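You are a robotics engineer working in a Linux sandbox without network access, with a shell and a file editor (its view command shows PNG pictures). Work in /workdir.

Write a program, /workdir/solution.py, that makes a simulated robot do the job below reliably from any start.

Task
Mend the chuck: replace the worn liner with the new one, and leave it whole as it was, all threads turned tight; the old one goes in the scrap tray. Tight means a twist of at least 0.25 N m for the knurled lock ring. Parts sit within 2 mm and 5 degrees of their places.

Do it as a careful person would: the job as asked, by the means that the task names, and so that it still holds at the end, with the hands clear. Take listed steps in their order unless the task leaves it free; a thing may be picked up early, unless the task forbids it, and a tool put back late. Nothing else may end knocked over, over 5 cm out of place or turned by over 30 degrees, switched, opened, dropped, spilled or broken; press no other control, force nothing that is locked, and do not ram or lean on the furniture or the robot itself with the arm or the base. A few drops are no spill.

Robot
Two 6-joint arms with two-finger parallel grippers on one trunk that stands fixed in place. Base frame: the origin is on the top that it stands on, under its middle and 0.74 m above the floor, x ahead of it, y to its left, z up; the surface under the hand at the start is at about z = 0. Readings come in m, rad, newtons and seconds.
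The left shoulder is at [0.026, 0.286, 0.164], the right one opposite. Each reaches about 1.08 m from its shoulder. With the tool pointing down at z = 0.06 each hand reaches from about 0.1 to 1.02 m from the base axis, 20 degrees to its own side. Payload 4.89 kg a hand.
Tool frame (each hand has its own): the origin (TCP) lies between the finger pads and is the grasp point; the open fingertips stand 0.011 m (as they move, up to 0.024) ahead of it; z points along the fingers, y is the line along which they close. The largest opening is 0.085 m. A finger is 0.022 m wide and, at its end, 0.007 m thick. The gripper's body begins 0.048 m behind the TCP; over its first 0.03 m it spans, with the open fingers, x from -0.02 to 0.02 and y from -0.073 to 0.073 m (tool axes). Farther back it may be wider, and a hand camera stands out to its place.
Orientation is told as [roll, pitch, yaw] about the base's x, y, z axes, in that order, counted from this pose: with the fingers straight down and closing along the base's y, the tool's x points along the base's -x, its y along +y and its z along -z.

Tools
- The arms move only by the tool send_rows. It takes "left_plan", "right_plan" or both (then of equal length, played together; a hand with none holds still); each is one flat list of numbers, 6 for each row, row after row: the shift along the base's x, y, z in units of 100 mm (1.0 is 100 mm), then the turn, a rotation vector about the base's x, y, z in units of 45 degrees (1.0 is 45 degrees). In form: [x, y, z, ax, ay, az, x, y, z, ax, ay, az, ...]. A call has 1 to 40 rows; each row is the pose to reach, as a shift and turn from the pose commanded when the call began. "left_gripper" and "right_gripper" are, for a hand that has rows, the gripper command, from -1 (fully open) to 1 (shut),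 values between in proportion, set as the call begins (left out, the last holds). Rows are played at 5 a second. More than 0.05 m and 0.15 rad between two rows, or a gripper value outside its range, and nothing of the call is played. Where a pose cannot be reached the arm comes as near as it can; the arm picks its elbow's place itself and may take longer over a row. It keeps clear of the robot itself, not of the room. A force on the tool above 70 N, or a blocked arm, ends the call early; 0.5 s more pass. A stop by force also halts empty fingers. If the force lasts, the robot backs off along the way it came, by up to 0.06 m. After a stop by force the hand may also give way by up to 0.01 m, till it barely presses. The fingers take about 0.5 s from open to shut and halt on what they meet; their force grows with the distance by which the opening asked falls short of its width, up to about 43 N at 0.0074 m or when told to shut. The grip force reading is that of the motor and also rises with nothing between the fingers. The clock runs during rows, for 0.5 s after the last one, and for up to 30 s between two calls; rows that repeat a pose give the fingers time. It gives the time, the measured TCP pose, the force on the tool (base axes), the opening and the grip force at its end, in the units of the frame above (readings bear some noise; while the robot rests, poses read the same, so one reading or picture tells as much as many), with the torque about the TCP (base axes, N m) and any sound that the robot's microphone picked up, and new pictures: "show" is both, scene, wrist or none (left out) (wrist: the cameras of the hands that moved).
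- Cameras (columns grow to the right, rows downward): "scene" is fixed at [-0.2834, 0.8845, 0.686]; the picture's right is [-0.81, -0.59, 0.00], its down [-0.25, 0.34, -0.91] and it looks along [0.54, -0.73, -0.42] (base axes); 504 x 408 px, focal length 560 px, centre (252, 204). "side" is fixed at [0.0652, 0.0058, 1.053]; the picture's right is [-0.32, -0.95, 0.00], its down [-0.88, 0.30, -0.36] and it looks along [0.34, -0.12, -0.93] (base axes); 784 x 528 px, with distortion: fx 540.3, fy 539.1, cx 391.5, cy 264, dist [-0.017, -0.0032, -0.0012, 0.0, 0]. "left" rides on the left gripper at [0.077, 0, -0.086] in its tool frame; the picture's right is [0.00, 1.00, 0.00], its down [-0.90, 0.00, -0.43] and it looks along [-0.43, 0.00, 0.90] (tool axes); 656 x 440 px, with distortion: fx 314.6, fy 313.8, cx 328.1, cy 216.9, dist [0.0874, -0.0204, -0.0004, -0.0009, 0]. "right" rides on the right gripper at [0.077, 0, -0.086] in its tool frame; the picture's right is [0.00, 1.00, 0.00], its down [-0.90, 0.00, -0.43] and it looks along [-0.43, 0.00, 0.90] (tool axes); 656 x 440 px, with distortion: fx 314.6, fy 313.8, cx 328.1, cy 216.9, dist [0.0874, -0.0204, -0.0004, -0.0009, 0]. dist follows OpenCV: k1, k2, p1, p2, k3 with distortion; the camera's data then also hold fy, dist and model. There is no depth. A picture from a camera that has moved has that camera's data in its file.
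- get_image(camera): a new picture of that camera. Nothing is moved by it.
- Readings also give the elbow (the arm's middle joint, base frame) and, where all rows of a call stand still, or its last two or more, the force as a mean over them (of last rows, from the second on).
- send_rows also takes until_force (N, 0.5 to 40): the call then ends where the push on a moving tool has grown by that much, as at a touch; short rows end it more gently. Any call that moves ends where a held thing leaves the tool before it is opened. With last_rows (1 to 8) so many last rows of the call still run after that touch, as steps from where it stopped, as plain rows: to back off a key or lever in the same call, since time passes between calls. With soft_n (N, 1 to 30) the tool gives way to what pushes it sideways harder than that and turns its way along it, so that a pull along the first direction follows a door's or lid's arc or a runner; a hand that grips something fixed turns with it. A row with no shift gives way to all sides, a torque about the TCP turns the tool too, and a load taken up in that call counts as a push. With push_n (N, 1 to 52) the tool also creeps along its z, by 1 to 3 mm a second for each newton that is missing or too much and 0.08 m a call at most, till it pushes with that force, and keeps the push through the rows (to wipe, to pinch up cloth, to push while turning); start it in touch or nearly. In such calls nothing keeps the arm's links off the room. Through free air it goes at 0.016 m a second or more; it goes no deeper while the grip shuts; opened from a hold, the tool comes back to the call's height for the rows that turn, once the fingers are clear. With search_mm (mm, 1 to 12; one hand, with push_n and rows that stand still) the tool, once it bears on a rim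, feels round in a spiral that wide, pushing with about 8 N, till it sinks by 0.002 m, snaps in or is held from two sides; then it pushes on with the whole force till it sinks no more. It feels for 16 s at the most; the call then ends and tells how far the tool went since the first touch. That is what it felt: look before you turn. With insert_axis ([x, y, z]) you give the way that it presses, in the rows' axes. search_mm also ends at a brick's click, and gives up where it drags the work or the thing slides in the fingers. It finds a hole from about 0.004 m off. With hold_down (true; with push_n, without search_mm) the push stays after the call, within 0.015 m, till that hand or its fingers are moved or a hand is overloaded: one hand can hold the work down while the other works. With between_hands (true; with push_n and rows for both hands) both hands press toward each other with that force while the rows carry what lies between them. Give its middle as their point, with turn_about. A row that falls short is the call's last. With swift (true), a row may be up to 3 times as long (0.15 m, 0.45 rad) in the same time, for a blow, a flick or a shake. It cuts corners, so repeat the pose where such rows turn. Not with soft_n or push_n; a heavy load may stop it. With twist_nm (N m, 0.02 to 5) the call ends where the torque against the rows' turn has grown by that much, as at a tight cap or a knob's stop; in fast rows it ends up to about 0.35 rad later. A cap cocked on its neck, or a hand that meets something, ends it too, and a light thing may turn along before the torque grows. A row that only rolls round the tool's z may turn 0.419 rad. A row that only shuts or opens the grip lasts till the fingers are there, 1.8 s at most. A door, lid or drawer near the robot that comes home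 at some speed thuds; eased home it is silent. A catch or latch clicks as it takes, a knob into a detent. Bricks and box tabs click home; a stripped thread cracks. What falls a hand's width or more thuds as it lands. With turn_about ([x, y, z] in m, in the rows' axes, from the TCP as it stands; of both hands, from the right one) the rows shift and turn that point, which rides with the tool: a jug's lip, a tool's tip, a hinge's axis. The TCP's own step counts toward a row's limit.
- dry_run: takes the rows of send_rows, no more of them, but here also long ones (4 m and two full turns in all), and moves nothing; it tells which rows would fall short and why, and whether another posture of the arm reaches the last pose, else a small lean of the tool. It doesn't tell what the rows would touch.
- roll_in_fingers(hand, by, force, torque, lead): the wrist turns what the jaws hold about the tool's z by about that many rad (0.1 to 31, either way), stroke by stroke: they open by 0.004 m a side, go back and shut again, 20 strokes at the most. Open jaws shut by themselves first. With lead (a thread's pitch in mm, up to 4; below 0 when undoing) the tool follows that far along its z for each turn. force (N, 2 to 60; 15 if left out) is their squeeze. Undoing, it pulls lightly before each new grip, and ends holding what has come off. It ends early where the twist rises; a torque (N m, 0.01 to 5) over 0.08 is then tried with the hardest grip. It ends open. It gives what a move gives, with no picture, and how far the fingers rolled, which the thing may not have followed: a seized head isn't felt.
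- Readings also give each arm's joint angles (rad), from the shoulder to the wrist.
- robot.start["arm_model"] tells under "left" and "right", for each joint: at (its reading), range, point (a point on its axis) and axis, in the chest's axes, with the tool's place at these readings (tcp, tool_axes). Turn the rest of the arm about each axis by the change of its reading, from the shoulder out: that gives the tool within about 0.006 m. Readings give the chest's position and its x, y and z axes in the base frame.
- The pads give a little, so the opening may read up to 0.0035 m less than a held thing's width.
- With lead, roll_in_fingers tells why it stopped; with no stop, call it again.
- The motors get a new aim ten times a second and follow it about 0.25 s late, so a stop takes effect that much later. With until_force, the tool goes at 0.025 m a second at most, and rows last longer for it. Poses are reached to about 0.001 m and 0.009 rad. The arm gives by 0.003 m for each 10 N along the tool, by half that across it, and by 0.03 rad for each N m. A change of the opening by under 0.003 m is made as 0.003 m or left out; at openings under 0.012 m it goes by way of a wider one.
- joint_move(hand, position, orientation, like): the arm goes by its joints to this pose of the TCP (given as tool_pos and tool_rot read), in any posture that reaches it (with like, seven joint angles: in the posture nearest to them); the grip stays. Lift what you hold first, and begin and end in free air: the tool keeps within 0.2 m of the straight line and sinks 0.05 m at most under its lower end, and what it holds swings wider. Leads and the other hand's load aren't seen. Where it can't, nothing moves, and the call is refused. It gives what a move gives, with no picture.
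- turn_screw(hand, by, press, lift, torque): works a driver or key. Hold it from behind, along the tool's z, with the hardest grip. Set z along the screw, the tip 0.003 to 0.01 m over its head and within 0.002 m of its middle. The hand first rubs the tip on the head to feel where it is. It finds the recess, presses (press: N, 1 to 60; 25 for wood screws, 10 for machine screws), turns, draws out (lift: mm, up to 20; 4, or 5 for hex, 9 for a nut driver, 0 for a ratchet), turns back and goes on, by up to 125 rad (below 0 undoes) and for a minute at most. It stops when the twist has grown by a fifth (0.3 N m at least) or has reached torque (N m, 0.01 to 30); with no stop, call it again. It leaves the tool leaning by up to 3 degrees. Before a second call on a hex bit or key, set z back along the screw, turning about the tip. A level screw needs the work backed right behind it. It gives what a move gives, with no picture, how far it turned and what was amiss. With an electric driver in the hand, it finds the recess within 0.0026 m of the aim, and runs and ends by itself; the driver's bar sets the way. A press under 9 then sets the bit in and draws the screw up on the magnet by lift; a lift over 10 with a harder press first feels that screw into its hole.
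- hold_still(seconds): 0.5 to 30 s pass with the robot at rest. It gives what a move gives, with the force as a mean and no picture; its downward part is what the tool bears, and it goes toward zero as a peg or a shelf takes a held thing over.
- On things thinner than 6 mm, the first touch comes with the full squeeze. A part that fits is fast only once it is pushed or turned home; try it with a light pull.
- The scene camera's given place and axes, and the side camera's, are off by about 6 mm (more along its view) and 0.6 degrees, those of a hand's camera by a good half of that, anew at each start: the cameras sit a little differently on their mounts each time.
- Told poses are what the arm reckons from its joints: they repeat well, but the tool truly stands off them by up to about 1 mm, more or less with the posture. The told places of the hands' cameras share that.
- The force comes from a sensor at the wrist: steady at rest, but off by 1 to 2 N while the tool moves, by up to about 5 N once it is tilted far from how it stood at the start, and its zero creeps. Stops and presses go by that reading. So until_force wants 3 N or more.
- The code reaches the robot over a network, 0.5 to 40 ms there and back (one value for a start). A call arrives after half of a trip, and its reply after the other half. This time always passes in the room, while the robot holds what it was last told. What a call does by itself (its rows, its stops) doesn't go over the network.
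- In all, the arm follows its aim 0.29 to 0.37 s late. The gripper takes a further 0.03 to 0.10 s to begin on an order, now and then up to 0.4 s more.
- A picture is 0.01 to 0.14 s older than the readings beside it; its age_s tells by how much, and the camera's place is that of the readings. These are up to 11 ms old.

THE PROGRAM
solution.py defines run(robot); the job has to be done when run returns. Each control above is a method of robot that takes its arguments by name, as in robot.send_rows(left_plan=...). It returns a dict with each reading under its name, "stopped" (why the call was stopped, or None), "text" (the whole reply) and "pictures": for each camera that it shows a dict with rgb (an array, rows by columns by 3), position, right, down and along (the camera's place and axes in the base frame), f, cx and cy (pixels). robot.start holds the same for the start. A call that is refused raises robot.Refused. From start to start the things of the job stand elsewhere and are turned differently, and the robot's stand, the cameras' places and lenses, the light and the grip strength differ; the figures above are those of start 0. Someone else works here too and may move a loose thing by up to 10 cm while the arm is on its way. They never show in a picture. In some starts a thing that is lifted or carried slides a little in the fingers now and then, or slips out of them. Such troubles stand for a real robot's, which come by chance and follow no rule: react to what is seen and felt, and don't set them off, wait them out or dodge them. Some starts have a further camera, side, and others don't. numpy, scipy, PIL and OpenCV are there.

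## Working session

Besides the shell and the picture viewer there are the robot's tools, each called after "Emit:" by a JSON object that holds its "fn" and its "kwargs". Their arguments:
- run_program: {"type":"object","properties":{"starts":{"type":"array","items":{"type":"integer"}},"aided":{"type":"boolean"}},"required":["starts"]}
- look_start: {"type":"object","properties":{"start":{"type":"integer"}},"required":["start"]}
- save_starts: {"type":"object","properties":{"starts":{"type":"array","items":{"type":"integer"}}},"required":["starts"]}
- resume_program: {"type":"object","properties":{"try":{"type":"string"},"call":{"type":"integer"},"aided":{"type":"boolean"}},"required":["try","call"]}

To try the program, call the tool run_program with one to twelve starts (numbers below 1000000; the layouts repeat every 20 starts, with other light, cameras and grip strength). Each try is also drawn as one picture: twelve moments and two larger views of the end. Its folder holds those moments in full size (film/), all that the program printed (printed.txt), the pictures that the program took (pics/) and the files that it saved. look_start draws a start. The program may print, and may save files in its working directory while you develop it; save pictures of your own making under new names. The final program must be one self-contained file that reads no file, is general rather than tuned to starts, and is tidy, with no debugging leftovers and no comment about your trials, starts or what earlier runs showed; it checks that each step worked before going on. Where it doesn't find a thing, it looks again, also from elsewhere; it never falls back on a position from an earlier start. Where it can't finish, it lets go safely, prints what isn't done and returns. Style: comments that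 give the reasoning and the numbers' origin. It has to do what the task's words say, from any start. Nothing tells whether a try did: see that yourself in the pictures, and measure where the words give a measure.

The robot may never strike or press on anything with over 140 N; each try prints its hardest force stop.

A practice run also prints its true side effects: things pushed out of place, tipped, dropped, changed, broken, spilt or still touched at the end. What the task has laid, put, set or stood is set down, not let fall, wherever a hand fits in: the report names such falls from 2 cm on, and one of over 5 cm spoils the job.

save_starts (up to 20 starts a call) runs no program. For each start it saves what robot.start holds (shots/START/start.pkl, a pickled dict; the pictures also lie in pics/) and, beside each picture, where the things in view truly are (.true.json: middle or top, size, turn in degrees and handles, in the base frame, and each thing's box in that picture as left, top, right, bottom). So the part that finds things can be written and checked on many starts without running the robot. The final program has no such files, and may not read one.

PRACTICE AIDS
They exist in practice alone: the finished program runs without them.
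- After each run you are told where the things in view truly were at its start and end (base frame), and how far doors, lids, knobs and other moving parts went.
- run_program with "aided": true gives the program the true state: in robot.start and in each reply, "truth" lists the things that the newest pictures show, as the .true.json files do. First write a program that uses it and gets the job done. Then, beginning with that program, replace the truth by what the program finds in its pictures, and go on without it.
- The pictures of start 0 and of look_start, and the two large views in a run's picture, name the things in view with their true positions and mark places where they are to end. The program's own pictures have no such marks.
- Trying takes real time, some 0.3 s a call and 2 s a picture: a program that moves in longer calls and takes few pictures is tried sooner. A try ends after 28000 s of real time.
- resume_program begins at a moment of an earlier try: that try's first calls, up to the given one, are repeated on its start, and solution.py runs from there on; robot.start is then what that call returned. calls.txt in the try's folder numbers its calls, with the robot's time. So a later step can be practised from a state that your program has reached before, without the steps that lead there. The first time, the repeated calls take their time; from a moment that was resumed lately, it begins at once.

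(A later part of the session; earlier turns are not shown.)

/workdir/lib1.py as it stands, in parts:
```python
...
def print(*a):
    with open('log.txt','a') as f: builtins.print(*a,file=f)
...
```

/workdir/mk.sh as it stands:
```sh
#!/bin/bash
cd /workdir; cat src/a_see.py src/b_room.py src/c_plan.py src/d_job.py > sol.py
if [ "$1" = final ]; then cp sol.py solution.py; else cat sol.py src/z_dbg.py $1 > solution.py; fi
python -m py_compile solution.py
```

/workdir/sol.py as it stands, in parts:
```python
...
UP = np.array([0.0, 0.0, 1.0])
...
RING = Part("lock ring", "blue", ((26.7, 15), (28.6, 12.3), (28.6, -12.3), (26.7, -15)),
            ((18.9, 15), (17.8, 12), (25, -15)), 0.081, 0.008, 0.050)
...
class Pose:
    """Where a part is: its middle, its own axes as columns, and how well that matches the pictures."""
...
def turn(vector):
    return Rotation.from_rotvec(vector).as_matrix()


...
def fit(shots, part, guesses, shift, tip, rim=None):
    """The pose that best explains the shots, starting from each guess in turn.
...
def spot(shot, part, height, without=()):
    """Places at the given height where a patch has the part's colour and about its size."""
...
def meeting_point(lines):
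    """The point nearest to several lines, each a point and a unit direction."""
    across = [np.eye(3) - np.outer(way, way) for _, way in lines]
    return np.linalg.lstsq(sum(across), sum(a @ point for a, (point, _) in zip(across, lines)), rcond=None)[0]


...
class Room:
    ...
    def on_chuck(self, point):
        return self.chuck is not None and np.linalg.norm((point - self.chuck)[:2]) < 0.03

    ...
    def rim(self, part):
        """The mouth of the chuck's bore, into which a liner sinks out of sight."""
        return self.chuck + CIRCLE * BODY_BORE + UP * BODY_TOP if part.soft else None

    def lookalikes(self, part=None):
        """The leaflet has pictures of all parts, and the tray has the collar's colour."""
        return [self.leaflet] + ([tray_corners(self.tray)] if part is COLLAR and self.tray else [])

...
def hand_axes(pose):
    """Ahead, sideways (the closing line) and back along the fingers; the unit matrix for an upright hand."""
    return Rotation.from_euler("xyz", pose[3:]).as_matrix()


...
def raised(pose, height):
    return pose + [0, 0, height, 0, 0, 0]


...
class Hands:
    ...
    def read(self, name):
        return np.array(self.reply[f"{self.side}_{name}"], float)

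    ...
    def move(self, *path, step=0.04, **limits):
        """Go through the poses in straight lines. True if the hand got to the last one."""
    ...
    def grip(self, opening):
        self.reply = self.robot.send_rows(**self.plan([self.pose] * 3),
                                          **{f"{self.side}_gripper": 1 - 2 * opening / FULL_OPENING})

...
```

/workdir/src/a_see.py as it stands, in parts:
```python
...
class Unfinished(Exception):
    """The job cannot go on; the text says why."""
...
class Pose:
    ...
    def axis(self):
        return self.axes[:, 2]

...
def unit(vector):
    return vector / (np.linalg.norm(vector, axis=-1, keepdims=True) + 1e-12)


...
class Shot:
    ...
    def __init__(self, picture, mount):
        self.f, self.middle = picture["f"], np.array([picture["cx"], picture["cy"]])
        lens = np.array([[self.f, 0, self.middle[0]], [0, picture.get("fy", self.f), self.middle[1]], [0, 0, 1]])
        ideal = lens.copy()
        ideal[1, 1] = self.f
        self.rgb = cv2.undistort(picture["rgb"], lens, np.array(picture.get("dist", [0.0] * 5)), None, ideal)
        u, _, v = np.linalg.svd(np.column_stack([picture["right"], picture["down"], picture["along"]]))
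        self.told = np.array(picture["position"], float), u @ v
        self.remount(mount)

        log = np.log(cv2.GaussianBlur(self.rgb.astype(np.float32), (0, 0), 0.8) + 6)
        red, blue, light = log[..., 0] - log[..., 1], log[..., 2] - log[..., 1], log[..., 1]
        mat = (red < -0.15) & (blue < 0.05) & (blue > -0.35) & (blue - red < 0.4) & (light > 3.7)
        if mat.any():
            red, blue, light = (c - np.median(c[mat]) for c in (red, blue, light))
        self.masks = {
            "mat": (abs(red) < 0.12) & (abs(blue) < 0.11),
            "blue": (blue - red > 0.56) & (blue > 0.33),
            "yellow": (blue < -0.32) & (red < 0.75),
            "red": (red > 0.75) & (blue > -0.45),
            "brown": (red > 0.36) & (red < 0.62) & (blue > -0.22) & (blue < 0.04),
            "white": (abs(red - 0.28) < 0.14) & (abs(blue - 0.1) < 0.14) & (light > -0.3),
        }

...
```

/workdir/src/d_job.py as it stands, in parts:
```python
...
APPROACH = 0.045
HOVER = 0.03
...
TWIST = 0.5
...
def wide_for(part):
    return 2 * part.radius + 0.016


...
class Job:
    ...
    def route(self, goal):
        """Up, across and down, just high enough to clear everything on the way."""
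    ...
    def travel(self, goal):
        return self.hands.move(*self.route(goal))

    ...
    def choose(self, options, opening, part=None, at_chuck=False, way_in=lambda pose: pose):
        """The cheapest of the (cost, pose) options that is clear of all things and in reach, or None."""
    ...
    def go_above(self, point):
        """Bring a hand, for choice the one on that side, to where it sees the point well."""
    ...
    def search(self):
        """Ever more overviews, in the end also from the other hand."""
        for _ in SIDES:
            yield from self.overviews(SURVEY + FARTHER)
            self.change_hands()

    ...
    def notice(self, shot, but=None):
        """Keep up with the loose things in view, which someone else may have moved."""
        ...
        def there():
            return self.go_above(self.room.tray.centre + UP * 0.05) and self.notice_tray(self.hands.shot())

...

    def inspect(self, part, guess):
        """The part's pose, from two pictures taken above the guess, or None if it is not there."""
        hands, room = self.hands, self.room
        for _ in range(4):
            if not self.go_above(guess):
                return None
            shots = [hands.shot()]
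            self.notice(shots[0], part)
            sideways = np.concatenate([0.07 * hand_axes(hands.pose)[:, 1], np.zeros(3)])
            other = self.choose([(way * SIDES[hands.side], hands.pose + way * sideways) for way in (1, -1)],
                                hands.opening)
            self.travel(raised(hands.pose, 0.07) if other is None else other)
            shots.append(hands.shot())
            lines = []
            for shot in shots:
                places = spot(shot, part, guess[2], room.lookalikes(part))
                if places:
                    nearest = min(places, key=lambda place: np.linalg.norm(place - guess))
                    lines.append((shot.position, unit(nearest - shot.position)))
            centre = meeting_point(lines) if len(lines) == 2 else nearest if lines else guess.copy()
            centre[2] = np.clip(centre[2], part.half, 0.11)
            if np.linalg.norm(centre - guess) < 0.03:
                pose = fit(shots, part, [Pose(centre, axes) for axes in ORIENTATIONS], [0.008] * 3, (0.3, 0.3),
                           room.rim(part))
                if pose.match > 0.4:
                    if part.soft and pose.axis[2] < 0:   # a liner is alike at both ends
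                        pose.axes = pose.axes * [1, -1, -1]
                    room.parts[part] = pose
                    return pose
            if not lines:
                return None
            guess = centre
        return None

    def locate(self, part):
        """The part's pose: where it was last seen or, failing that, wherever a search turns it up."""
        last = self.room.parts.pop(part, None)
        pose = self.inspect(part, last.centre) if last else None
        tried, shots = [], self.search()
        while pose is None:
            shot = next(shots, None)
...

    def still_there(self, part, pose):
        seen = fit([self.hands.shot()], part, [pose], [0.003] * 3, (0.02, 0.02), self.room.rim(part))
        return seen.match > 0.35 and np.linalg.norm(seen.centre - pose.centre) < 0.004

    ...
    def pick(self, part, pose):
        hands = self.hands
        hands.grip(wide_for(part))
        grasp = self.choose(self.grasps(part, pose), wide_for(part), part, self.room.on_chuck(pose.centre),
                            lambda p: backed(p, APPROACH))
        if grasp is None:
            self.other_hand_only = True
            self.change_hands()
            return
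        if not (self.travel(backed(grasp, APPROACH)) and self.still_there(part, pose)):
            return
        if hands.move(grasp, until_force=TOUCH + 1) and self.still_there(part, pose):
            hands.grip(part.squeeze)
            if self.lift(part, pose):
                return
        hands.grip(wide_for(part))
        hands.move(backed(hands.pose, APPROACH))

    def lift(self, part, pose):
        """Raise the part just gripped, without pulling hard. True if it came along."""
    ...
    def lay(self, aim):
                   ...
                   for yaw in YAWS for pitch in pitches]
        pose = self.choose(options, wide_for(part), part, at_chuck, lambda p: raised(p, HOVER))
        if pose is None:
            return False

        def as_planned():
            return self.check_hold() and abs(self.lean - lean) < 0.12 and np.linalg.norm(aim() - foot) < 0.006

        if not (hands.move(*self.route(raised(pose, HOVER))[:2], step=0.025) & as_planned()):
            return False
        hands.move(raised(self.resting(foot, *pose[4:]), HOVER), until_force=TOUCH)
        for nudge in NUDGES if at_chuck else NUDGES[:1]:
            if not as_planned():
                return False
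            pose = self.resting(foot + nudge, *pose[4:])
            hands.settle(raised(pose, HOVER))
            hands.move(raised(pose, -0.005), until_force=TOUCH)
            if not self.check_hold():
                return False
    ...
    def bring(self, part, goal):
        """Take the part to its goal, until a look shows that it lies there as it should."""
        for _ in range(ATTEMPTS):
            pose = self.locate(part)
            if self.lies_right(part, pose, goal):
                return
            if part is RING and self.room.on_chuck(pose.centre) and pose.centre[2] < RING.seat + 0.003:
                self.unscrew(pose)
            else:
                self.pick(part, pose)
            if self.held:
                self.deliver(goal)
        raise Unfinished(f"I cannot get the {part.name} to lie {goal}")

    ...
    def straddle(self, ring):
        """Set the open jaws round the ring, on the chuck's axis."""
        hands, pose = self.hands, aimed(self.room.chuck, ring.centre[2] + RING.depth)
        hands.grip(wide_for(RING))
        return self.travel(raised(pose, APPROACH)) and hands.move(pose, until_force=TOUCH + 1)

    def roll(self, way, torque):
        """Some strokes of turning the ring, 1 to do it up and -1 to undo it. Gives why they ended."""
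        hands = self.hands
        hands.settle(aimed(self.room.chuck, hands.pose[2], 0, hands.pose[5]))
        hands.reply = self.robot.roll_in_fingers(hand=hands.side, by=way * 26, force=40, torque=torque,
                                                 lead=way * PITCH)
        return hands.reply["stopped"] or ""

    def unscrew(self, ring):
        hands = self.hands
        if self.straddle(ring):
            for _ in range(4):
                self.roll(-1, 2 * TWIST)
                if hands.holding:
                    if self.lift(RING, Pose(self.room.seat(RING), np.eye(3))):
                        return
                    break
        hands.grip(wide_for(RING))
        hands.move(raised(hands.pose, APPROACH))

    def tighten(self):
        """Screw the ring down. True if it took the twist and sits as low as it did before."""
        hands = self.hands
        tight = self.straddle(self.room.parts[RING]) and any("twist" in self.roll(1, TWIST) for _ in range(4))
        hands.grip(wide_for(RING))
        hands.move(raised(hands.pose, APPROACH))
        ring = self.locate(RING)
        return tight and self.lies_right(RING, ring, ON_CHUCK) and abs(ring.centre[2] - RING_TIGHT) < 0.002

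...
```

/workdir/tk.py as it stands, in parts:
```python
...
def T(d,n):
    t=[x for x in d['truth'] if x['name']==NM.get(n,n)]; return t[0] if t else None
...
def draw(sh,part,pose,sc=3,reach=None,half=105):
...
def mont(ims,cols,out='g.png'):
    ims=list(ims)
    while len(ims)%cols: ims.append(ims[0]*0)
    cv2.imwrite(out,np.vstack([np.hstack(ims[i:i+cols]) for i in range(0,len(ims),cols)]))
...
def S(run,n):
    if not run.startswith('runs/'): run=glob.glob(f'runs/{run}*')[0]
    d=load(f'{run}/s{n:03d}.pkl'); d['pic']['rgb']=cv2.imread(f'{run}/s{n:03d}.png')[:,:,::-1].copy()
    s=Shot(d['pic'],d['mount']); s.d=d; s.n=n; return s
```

View /workdir/g.png

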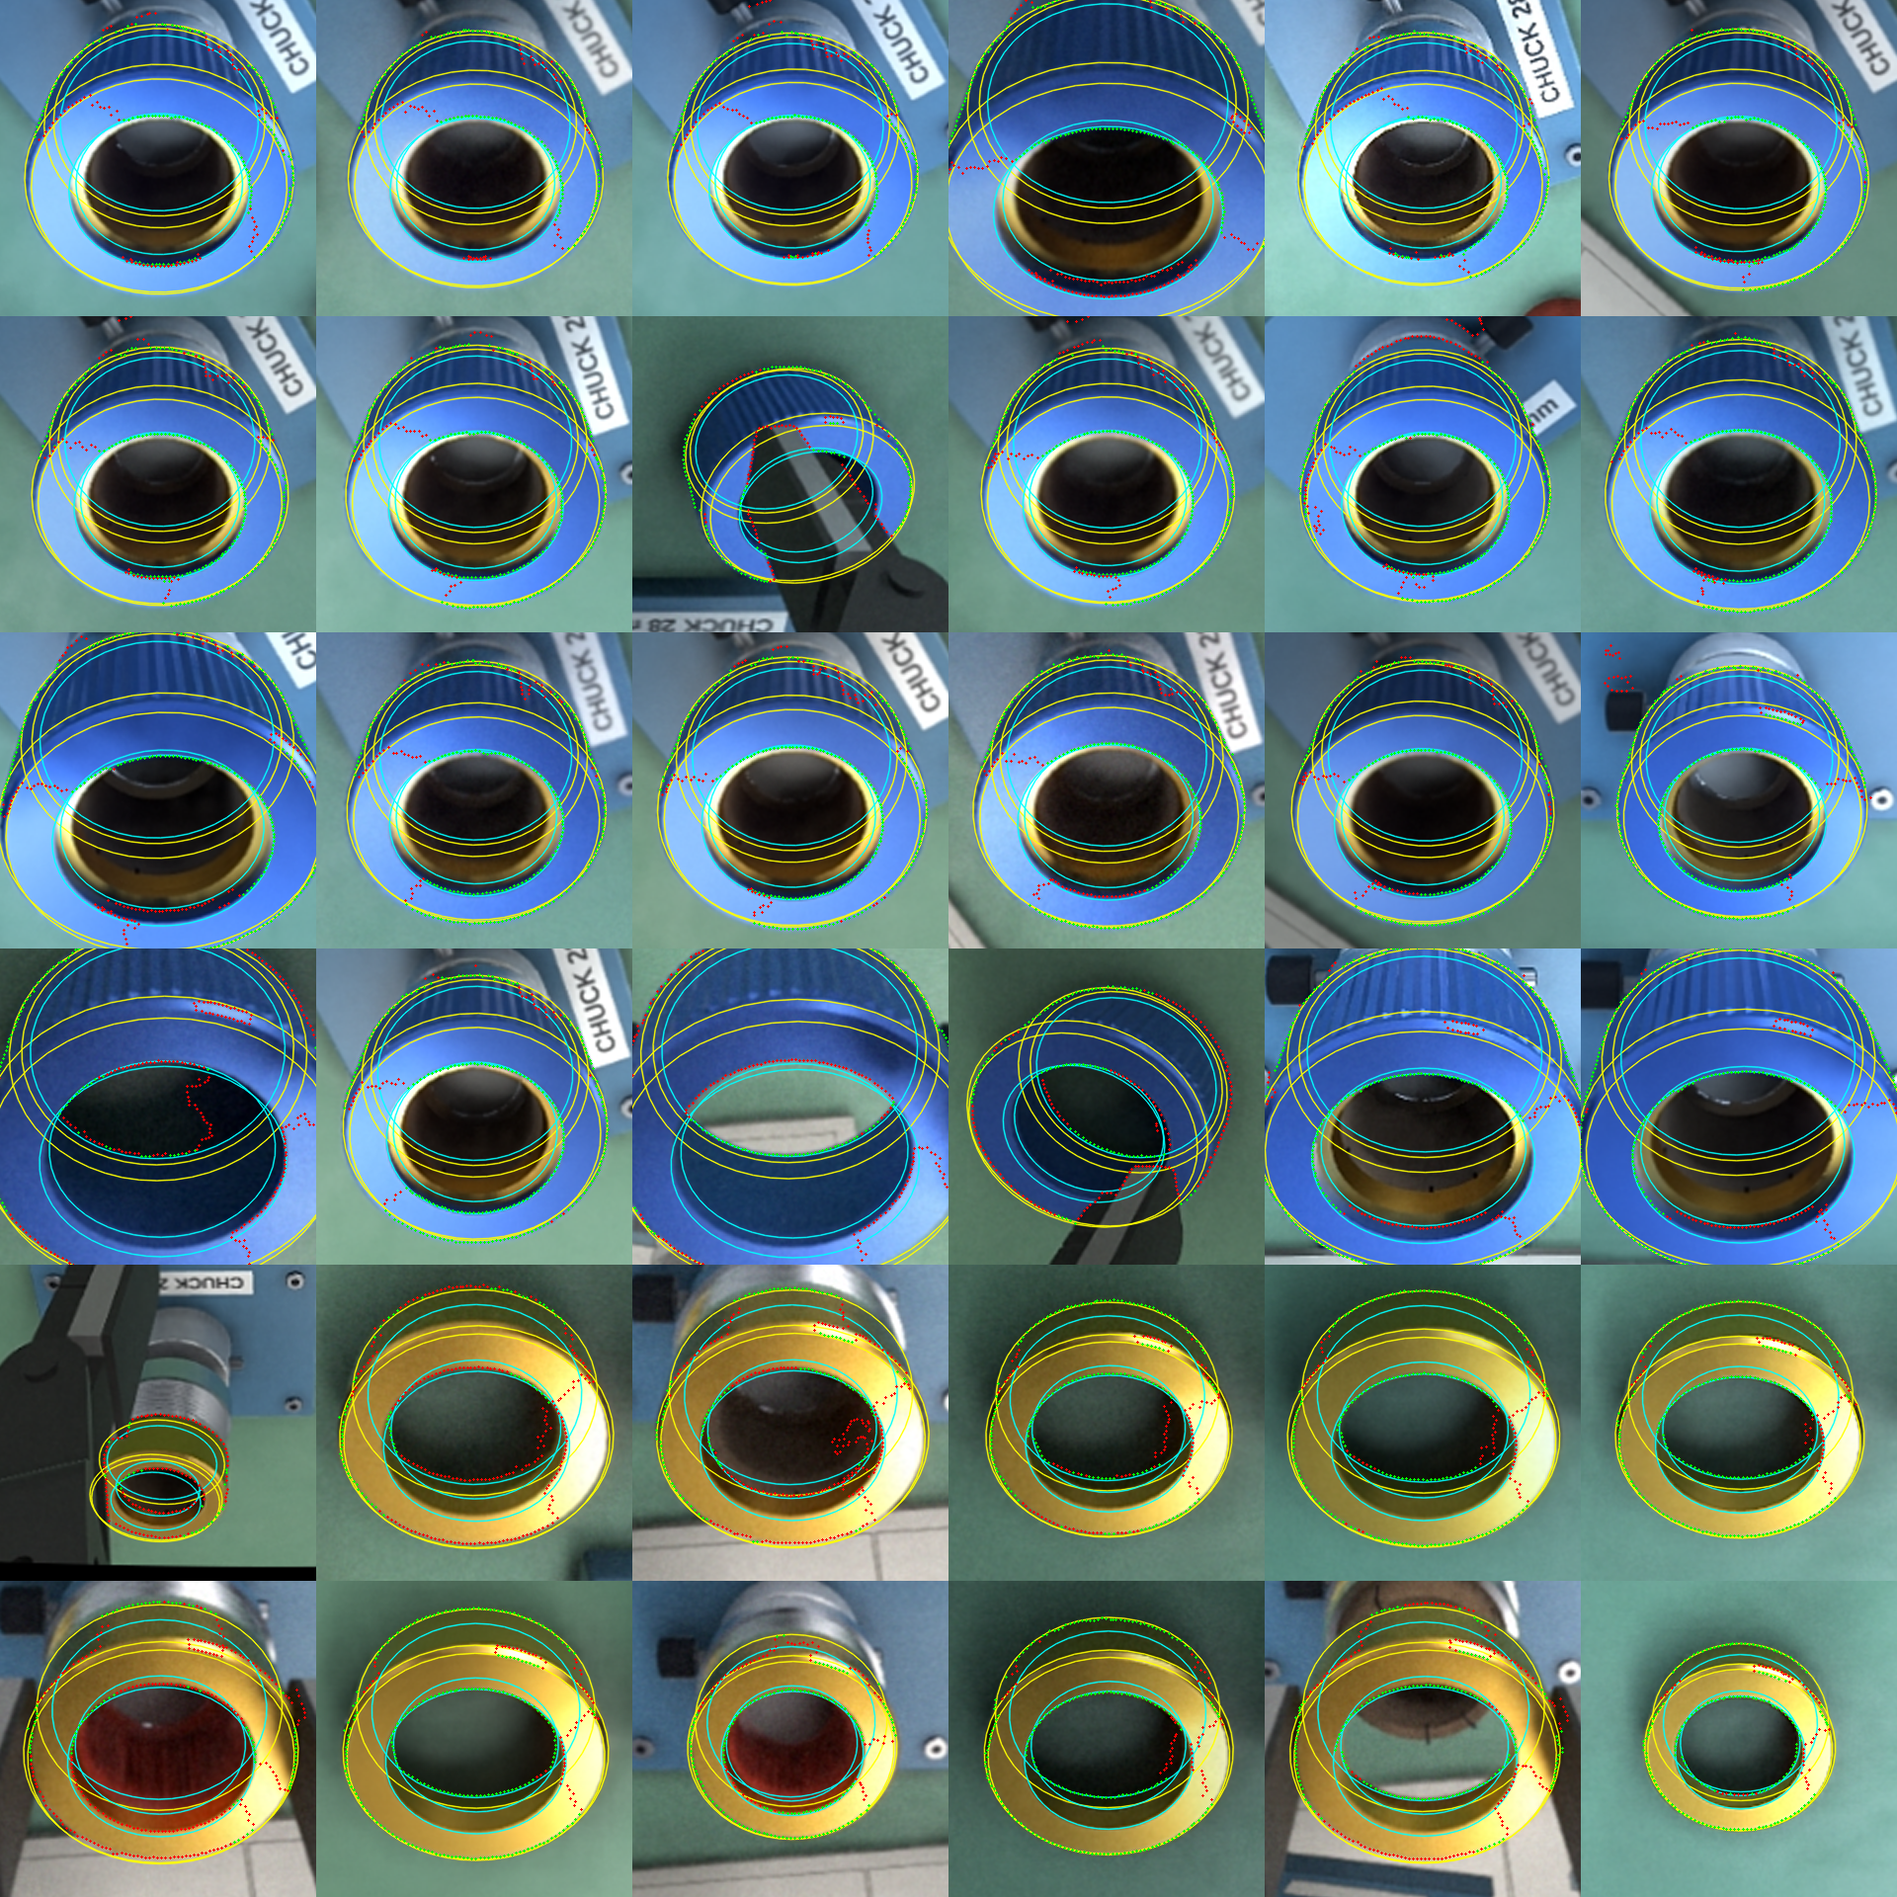

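```bash
cd /workdir && export OMP_NUM_THREADS=1 && python - <<'E'
import re
s=open('src/a_see.py').read()
s=s.replace('''        self.masks = {
            "mat": (abs(red) < 0.12) & (abs(blue) < 0.11),
            "blue": (blue - red > 0.56) & (blue > 0.33),
            "yellow": (blue < -0.32) & (red < 0.75),
''','''        # Glare washes the anodised ring and the brass out, so the brighter a pixel, the less colour it needs.
        bluish = np.interp(self.rgb[..., 2], (200, 255), (0.56, 0.15))
        yellowish = np.interp(self.rgb[..., 0], (200, 255), (0.32, 0.12))
        self.masks = {
            "mat": (abs(red) < 0.12) & (abs(blue) < 0.11),
            "blue": (blue - red > bluish) & (blue > 0.6 * bluish),
            "yellow": (blue < -yellowish) & (red < 0.75),
''')
open('src/a_see.py','w').write(s)
E
python f7.py | head -60
```

```text
ring 404 [np.int64(0), np.int64(0), np.int64(1), np.int64(6)]
0.64 start2/p60_near_ring.pkl [32.5 41.5 43. ]
0.78 start9/p60_near_ring.pkl [36. 43. 39.]
0.80 start13/p07_cal_right.pkl [ 92. 137. 198.]
0.81 start19/p60_near_ring.pkl [0. 0. 0.]
0.81 start0/p16_cal_left.pkl [177.5 252.  254.5]
0.90 start3/p07_cal_right.pkl [162. 205. 247.]
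0.90 start15/p07_cal_right.pkl [152.5 207.  255. ]
0.91 start32/p65_held_ring_in.pkl [ 94. 116. 167.]
0.92 start19/p22_held_ring_over.pkl [139.  166.  207.5]
0.92 start13/p62_held_ring_lift.pkl [ 87. 125. 160.]
0.92 start3/p09_cal_right.pkl [128.  170.  226.5]
0.93 start9/p65_held_ring_lift.pkl [ 70.5  99.  128. ]
0.93 start0/p07_cal_right.pkl [152. 208. 255.]
0.94 start6/p63_held_ring_over.pkl [ 76.  99. 152.]
0.94 start11/p22_held_ring_over.pkl [ 73.  100.5 150. ]
0.96 start2/p66_held_ring_over.pkl [ 73.  95. 145.]
0.96 start17/p22_held_ring_over.pkl [ 65.5 101.  141. ]
0.97 start13/p63_held_ring_over.pkl [ 73.   98.  150.5]
0.98 start19/p21_held_ring_lift.pkl [ 99. 137. 195.]
0.98 start19/p65_held_ring_lift.pkl [ 95. 130. 191.]
0.98 start13/p65_held_ring_in.pkl [ 79. 116. 168.]
0.99 start17/p64_held_ring_near.pkl [ 65.5  89.  140. ]
0.99 start18/p64_held_ring_near.pkl [ 88.5 111.  167. ]
0.99 start19/p64_at_ring.pkl [100. 136. 197.]
collar 213 [np.int64(0), np.int64(0), np.int64(0), np.int64(3)]
0.71 start16/p29_held_collar_over.pkl [83. 79. 54.]
0.82 start19/p52_at_collar.pkl [255.  255.  232.5]
0.84 start19/p27_at_collar.pkl [254. 254. 232.]
0.92 start3/p52_at_collar.pkl [237.  254.  212.5]
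0.94 start7/p56_held_collar_in.pkl [139. 142.  98.]
0.94 start18/p28_held_collar_lift.pkl [151.  153.5 101. ]
0.95 start19/p28_held_collar_lift.pkl [255. 254. 199.]
0.95 start0/p52_at_collar.pkl [254. 254. 222.]
0.95 start17/p52_at_collar.pkl [254. 254. 202.]
0.95 start18/p52_at_collar.pkl [255. 255. 197.]
0.96 start19/p56_held_collar_in.pkl [185.  161.  109.5]
0.96 start9/p28_held_collar_lift.pkl [169.  144.5  91. ]
```

View /workdir/g.png

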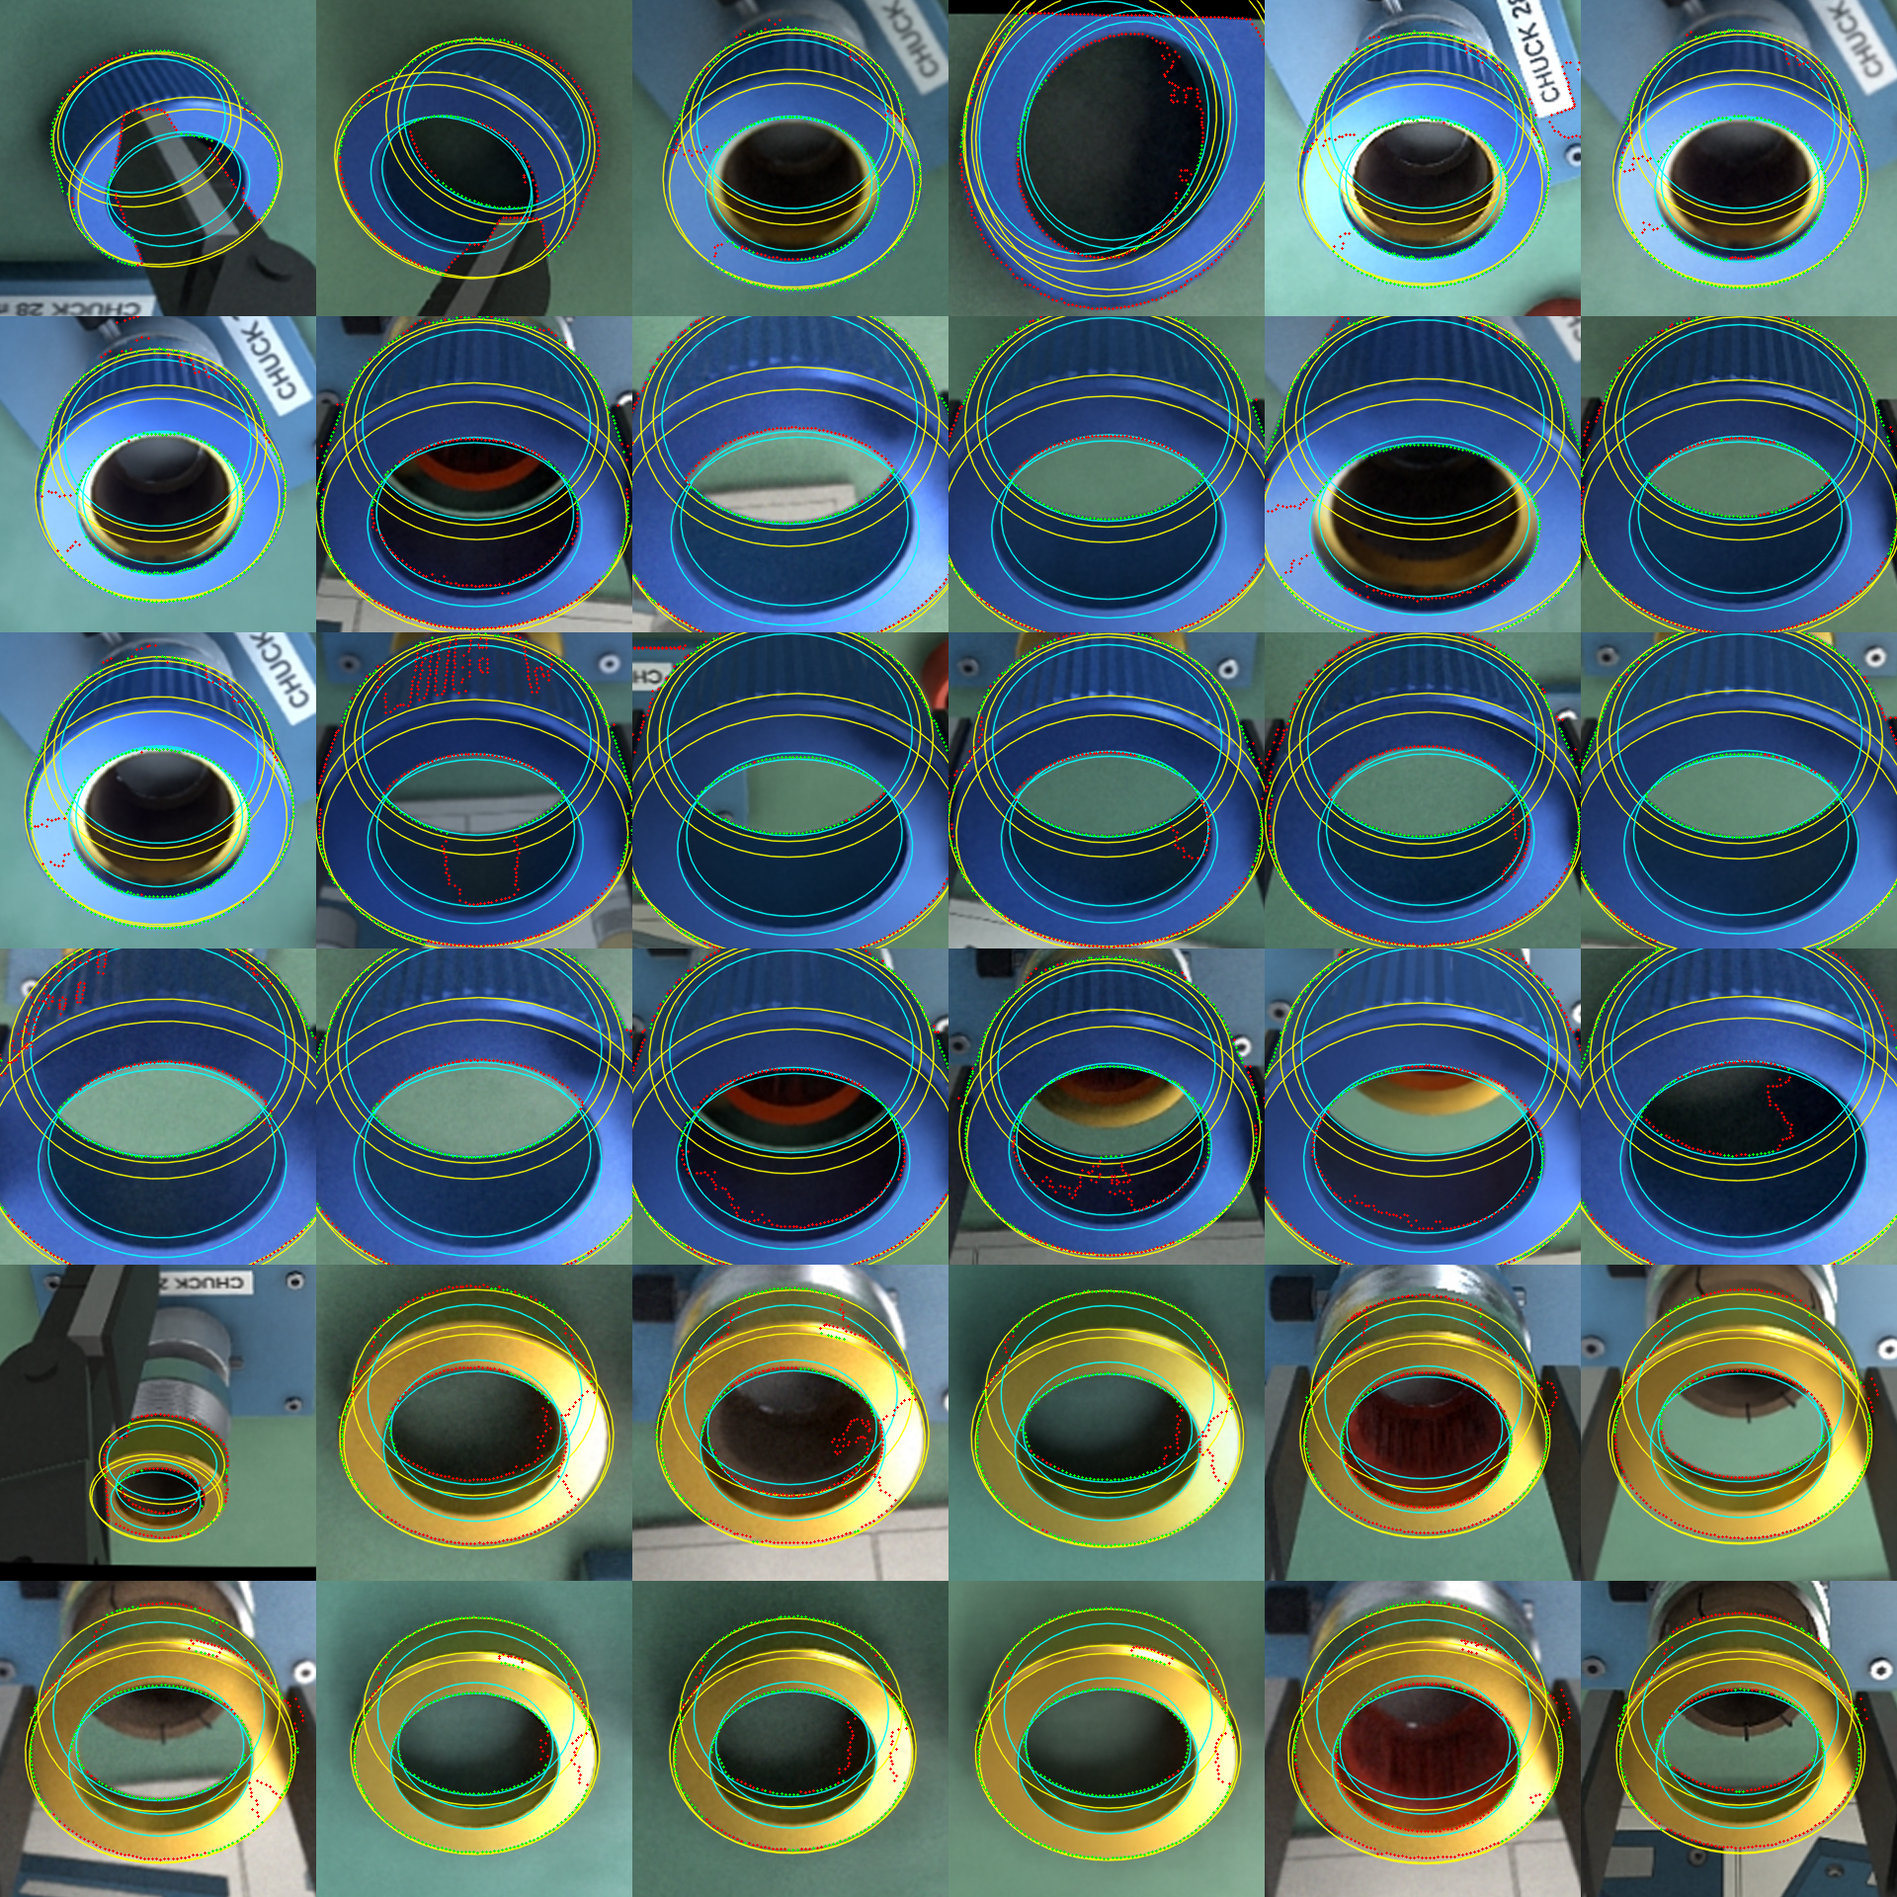

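```bash
cd /workdir && export OMP_NUM_THREADS=1 && cat > g1.py <<'E'
from tk import *
import time
ORIENTATIONS = [turn(UP * way) @ turn([0, tilt, 0])
                for tilt, ways in ((0, 1), (np.pi, 1), (0.6, 4), (np.pi / 2, 8))
                for way in np.arange(ways) * 2 * np.pi / ways]
ims=[]
for a in (15,17,19,21,28,30,37,44):
    sh=[S('010',a),S('010',a+1)]; t=T(sh[0].d,'ring'); c=np.array(t['centre'])
    for off in ([0,0,0],[.003,-.004,-.015]):
        t0=time.time()
        p=fit(sh,RING,[Pose(c+off,ax) for ax in ORIENTATIONS],[.008]*3,(.3,.3))
        print(a,np.round((p.centre-c)*1e3,1),'%.1f m %.2f line %.2f cov %.2f  t %.1f'%(np.degrees(p.tilt),p.match,p.on_line,p.cover,time.time()-t0))
    if a in (15,17,44): ims+=[draw(s,RING,p,3,half=80) for s in sh]
mont(ims,4)
E
python g1.py
```

```text
15 [-1.  -0.1  0.5] 1.5 m 0.58 line 0.63 cov 0.56  t 0.9
15 [-0.9 -0.   0.2] 1.4 m 0.61 line 0.66 cov 0.55  t 0.9
17 [-0.6  0.1 -0.3] 1.7 m 0.65 line 0.65 cov 0.61  t 0.9
17 [-0.5  0.1 -0.5] 1.6 m 0.65 line 0.65 cov 0.61  t 0.9
19 [-0.8 -0.2 -0.1] 0.7 m 0.63 line 0.63 cov 0.67  t 1.0
19 [-0.7 -0.2 -0.4] 0.6 m 0.63 line 0.63 cov 0.68  t 1.0
21 [-0.5 -0.1 -0.3] 0.8 m 0.63 line 0.63 cov 0.76  t 1.0
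21 [-0.2 -0.1 -0.8] 0.8 m 0.63 line 0.63 cov 0.76  t 1.0
28 [-1.  -0.1  0.6] 1.0 m 0.63 line 0.63 cov 0.61  t 0.9
28 [-0.9 -0.1  0.3] 0.8 m 0.64 line 0.64 cov 0.61  t 0.9
30 [-0.8 -0.2  0.3] 1.5 m 0.59 line 0.62 cov 0.56  t 0.9
30 [-0.7 -0.2  0.1] 1.5 m 0.59 line 0.63 cov 0.56  t 0.9
37 [-1.  -0.3  0.6] 1.4 m 0.52 line 0.62 cov 0.50  t 0.9
37 [-0.7 -0.2  0. ] 0.5 m 0.52 line 0.62 cov 0.50  t 0.9
44 [-0.  -0.6 -0.5] 2.4 m 0.60 line 0.60 cov 0.92  t 1.1
44 [ 0.  -0.5 -0.5] 2.5 m 0.59 line 0.59 cov 0.91  t 1.1
```

View /workdir/g.png

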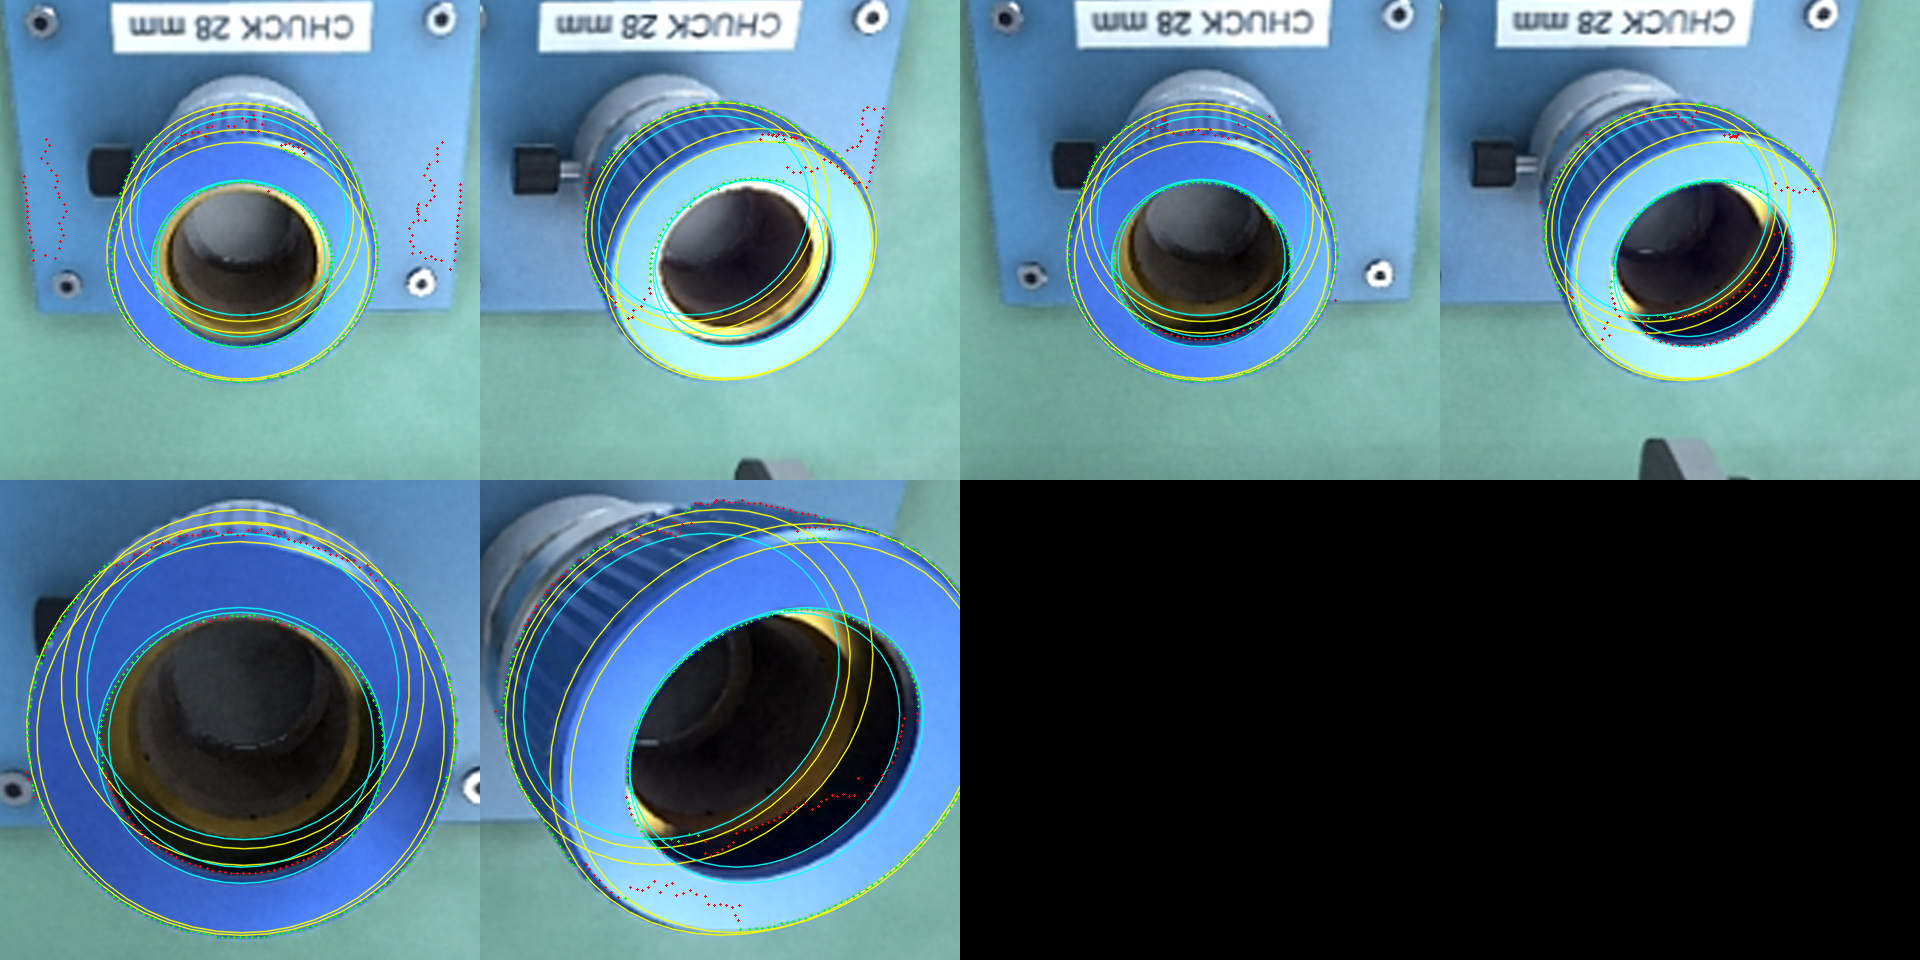

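```bash
cd /workdir && export OMP_NUM_THREADS=1 && python - <<'E'
s=open('src/a_see.py').read()
s=s.replace('''        bluish = np.interp(self.rgb[..., 2], (200, 255), (0.56, 0.15))
''','''        bluish = np.interp(self.rgb[..., 2], (210, 255), (0.56, 0.15))
        clipped = (self.rgb[..., 2] > 248) & (self.rgb[..., 0] < 220)
''').replace('''(blue > 0.6 * bluish),''','''(blue > 0.6 * bluish) | clipped,''')
open('src/a_see.py','w').write(s)

s=open('src/d_job.py').read()
a=s.index('    def inspect(self'); b=s.index('    def still_there')
s=s[:a]+'''    def inspect(self, part, guess):
        """The part's pose, from two pictures taken above the guess, or None if it is not there."""
        hands, room, doubts = self.hands, self.room, 0
        for side in (1, -1, 1, -1):
            if doubts == 2 or not self.go_above(guess):
                break
            shots = [hands.shot()]
            self.notice(shots[0], part)
            sideways = np.concatenate([0.07 * hand_axes(hands.pose)[:, 1], np.zeros(3)])
            other = self.choose([(-side * way, hands.pose + way * sideways) for way in (1, -1)], hands.opening)
            self.travel(raised(hands.pose, 0.07) if other is None else other)
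            shots.append(hands.shot())
            lines = []
            for shot in shots:
                places = spot(shot, part, guess[2], room.lookalikes(part))
                if places:
                    nearest = min(places, key=lambda place: np.linalg.norm(place - guess))
                    lines.append((shot.position, unit(nearest - shot.position)))
            centre = meeting_point(lines) if len(lines) == 2 else nearest if lines else guess.copy()
            centre[2] = np.clip(centre[2], part.half, 0.11)
            if np.linalg.norm(centre - guess) > 0.03:
                guess = centre
                continue
            guesses = [Pose(guess, np.eye(3))] + [Pose(centre, axes) for axes in ORIENTATIONS]
            pose = fit(shots, part, guesses, [0.008] * 3, (0.3, 0.3), room.rim(part))
            if pose.match > 0.4:
                if part.soft and pose.axis[2] < 0:   # a liner is alike at both ends
                    pose.axes = pose.axes * [1, -1, -1]
                room.parts[part] = pose
                return pose
            doubts += 1 if lines else 2 - doubts
        return None

    def locate(self, part):
        """The part's pose: where it was last seen or, failing that, wherever a search turns it up."""
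        last = self.room.parts.pop(part, None)
        pose = self.inspect(part, last.centre) if last else None
        tried, shots = [], self.search()
        while pose is None:
            shot = next(shots, None)
            if shot is None:
                raise Unfinished(f"I cannot find the {part.name}")
            for place in spot(shot, part, part.half, self.room.lookalikes(part)):
                if pose is None and all(np.linalg.norm(place - other) > 0.02 for other in tried):
                    tried.append(place)
                    pose = self.inspect(part, place)
        return pose

'''+s[b:]
s=s.replace('''            self.other_hand_only = True
''','')
s=s.replace('''            if part is RING and self.room.on_chuck(pose.centre) and pose.centre[2] < RING.seat + 0.003:
                self.unscrew(pose)
''','''            if part is RING and self.room.on_chuck(pose.centre) and pose.centre[2] < RING.seat + 0.002:
                self.unscrew(pose)
''')
a=s.index('    def unscrew(self'); b=s.index('    def tighten')
s=s[:a]+'''    def unscrew(self, ring):
        """Take the ring off the chuck, undoing as much of the thread as it is on."""
        hands = self.hands
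        if self.straddle(ring):
            if ring.centre[2] > RING.seat - 0.002:
                hands.grip(RING.squeeze)
            for _ in range(5):
                if hands.holding:
                    if self.lift(RING, Pose(self.room.chuck + UP * (hands.pose[2] - RING.depth), np.eye(3))):
                        return
                    if not hands.holding:
                        break
                self.roll(-1, 2 * TWIST)
        hands.grip(wide_for(RING))
        hands.move(raised(hands.pose, APPROACH))

'''+s[b:]
s=s.replace('''        if not (hands.move(*self.route(raised(pose, HOVER))[:2], step=0.025) & as_planned()):
            return False
''','''        arrived = hands.move(*self.route(raised(pose, HOVER))[:2], step=0.025)
        if not (as_planned() and arrived):
            return False
''')
open('src/d_job.py','w').write(s)
E
python g1.py | tail -8; ./mk.sh
```

```text
28 [-0.9 -0.2  0.5] 0.7 m 0.77 line 0.77 cov 0.90  t 0.9
28 [-0.8 -0.2  0.4] 0.7 m 0.78 line 0.78 cov 0.90  t 0.9
30 [-0.7 -0.2  0. ] 0.8 m 0.75 line 0.75 cov 0.91  t 0.9
30 [-0.6 -0.2 -0.2] 0.7 m 0.75 line 0.75 cov 0.91  t 0.9
37 [-0.9 -0.3  0.5] 0.4 m 0.77 line 0.77 cov 0.90  t 0.9
37 [-0.8 -0.3  0.2] 0.4 m 0.77 line 0.77 cov 0.90  t 0.9
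44 [-0.  -0.6 -0.6] 1.9 m 0.58 line 0.58 cov 0.92  t 1.1
44 [ 0.1 -0.5 -0.6] 1.9 m 0.59 line 0.59 cov 0.92  t 1.1
```

Emit:
{"fn": "run_program", "kwargs": {"starts": [0,1], "aided": true}}

```text
start 0: the program ran to its end; ended at 583 s after 309 calls; force stops 0; side effects: none; picture: runs/012_start0/film.png
truly, at the start (base frame, m): new liner middle [0.352, 0.097, 0.012], turned -57.0 degrees; brass collar middle [0.36, -0.05, 0.079], turned -90.0 degrees; knurled lock ring middle [0.36, -0.05, 0.075], turned -90.0 degrees; worn liner middle [0.36, -0.05, 0.07], turned -90.0 degrees; scrap tray top [0.263, -0.264, 0.004], turned -73.0 degrees; leaflet middle [0.586, 0.064, 0.133], turned -90.0 degrees; lotion bottle middle [0.67, -0.52, 0.072], turned -110.0 degrees; lotion bottle middle [0.71, -0.595, 0.072], turned -96.0 degrees; lotion bottle middle [0.64, -0.65, 0.072], turned -82.0 degrees
truly, at the end (base frame, m): new liner middle [0.36, -0.05, 0.07], turned -56.0 degrees; brass collar middle [0.36, -0.05, 0.078], turned -90.0 degrees; knurled lock ring middle [0.36, -0.05, 0.075], turned 177.0 degrees; worn liner middle [0.261, -0.264, 0.016], turned -90.0 degrees; scrap tray top [0.263, -0.264, 0.004], turned -73.0 degrees; lotion bottle middle [0.67, -0.52, 0.072], turned -110.0 degrees; lotion bottle middle [0.64, -0.65, 0.072], turned -82.0 degrees
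Done: the new liner is in, the lock ring is tight and the worn liner lies in the scrap tray.
calls 309 shots 88 real 801

start 1: the program ran to its end; ended at 648 s after 369 calls; force stops 0; side effects: none; picture: runs/012_start1/film.png
truly, at the start (base frame, m): new liner middle [0.188, 0.116, 0.012], turned -166.0 degrees; brass collar middle [0.36, 0.1, 0.079], turned -90.0 degrees; knurled lock ring middle [0.36, 0.1, 0.075], turned -90.0 degrees; worn liner middle [0.36, 0.1, 0.07], turned -90.0 degrees; scrap tray top [0.233, -0.003, 0.004], turned -80.0 degrees; leaflet middle [0.602, 0.156, 0.133], turned -109.0 degrees; scrap tray middle [0.233, -0.003, 0.018], turned -80.0 degrees
truly, at the end (base frame, m): new liner middle [0.36, 0.1, 0.07], turned -169.0 degrees; brass collar middle [0.36, 0.1, 0.078], turned -102.0 degrees; knurled lock ring middle [0.36, 0.1, 0.075], turned -154.0 degrees; worn liner middle [0.233, -0.003, 0.016], turned -89.0 degrees; scrap tray top [0.233, -0.003, 0.004], turned -80.0 degrees; lotion bottle middle [0.64, -0.5, 0.072], turned -82.0 degrees; lotion bottle middle [0.67, -0.37, 0.072], turned -110.0 degrees
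Done: the new liner is in, the lock ring is tight and the worn liner lies in the scrap tray.
calls 369 shots 107 real 919
```

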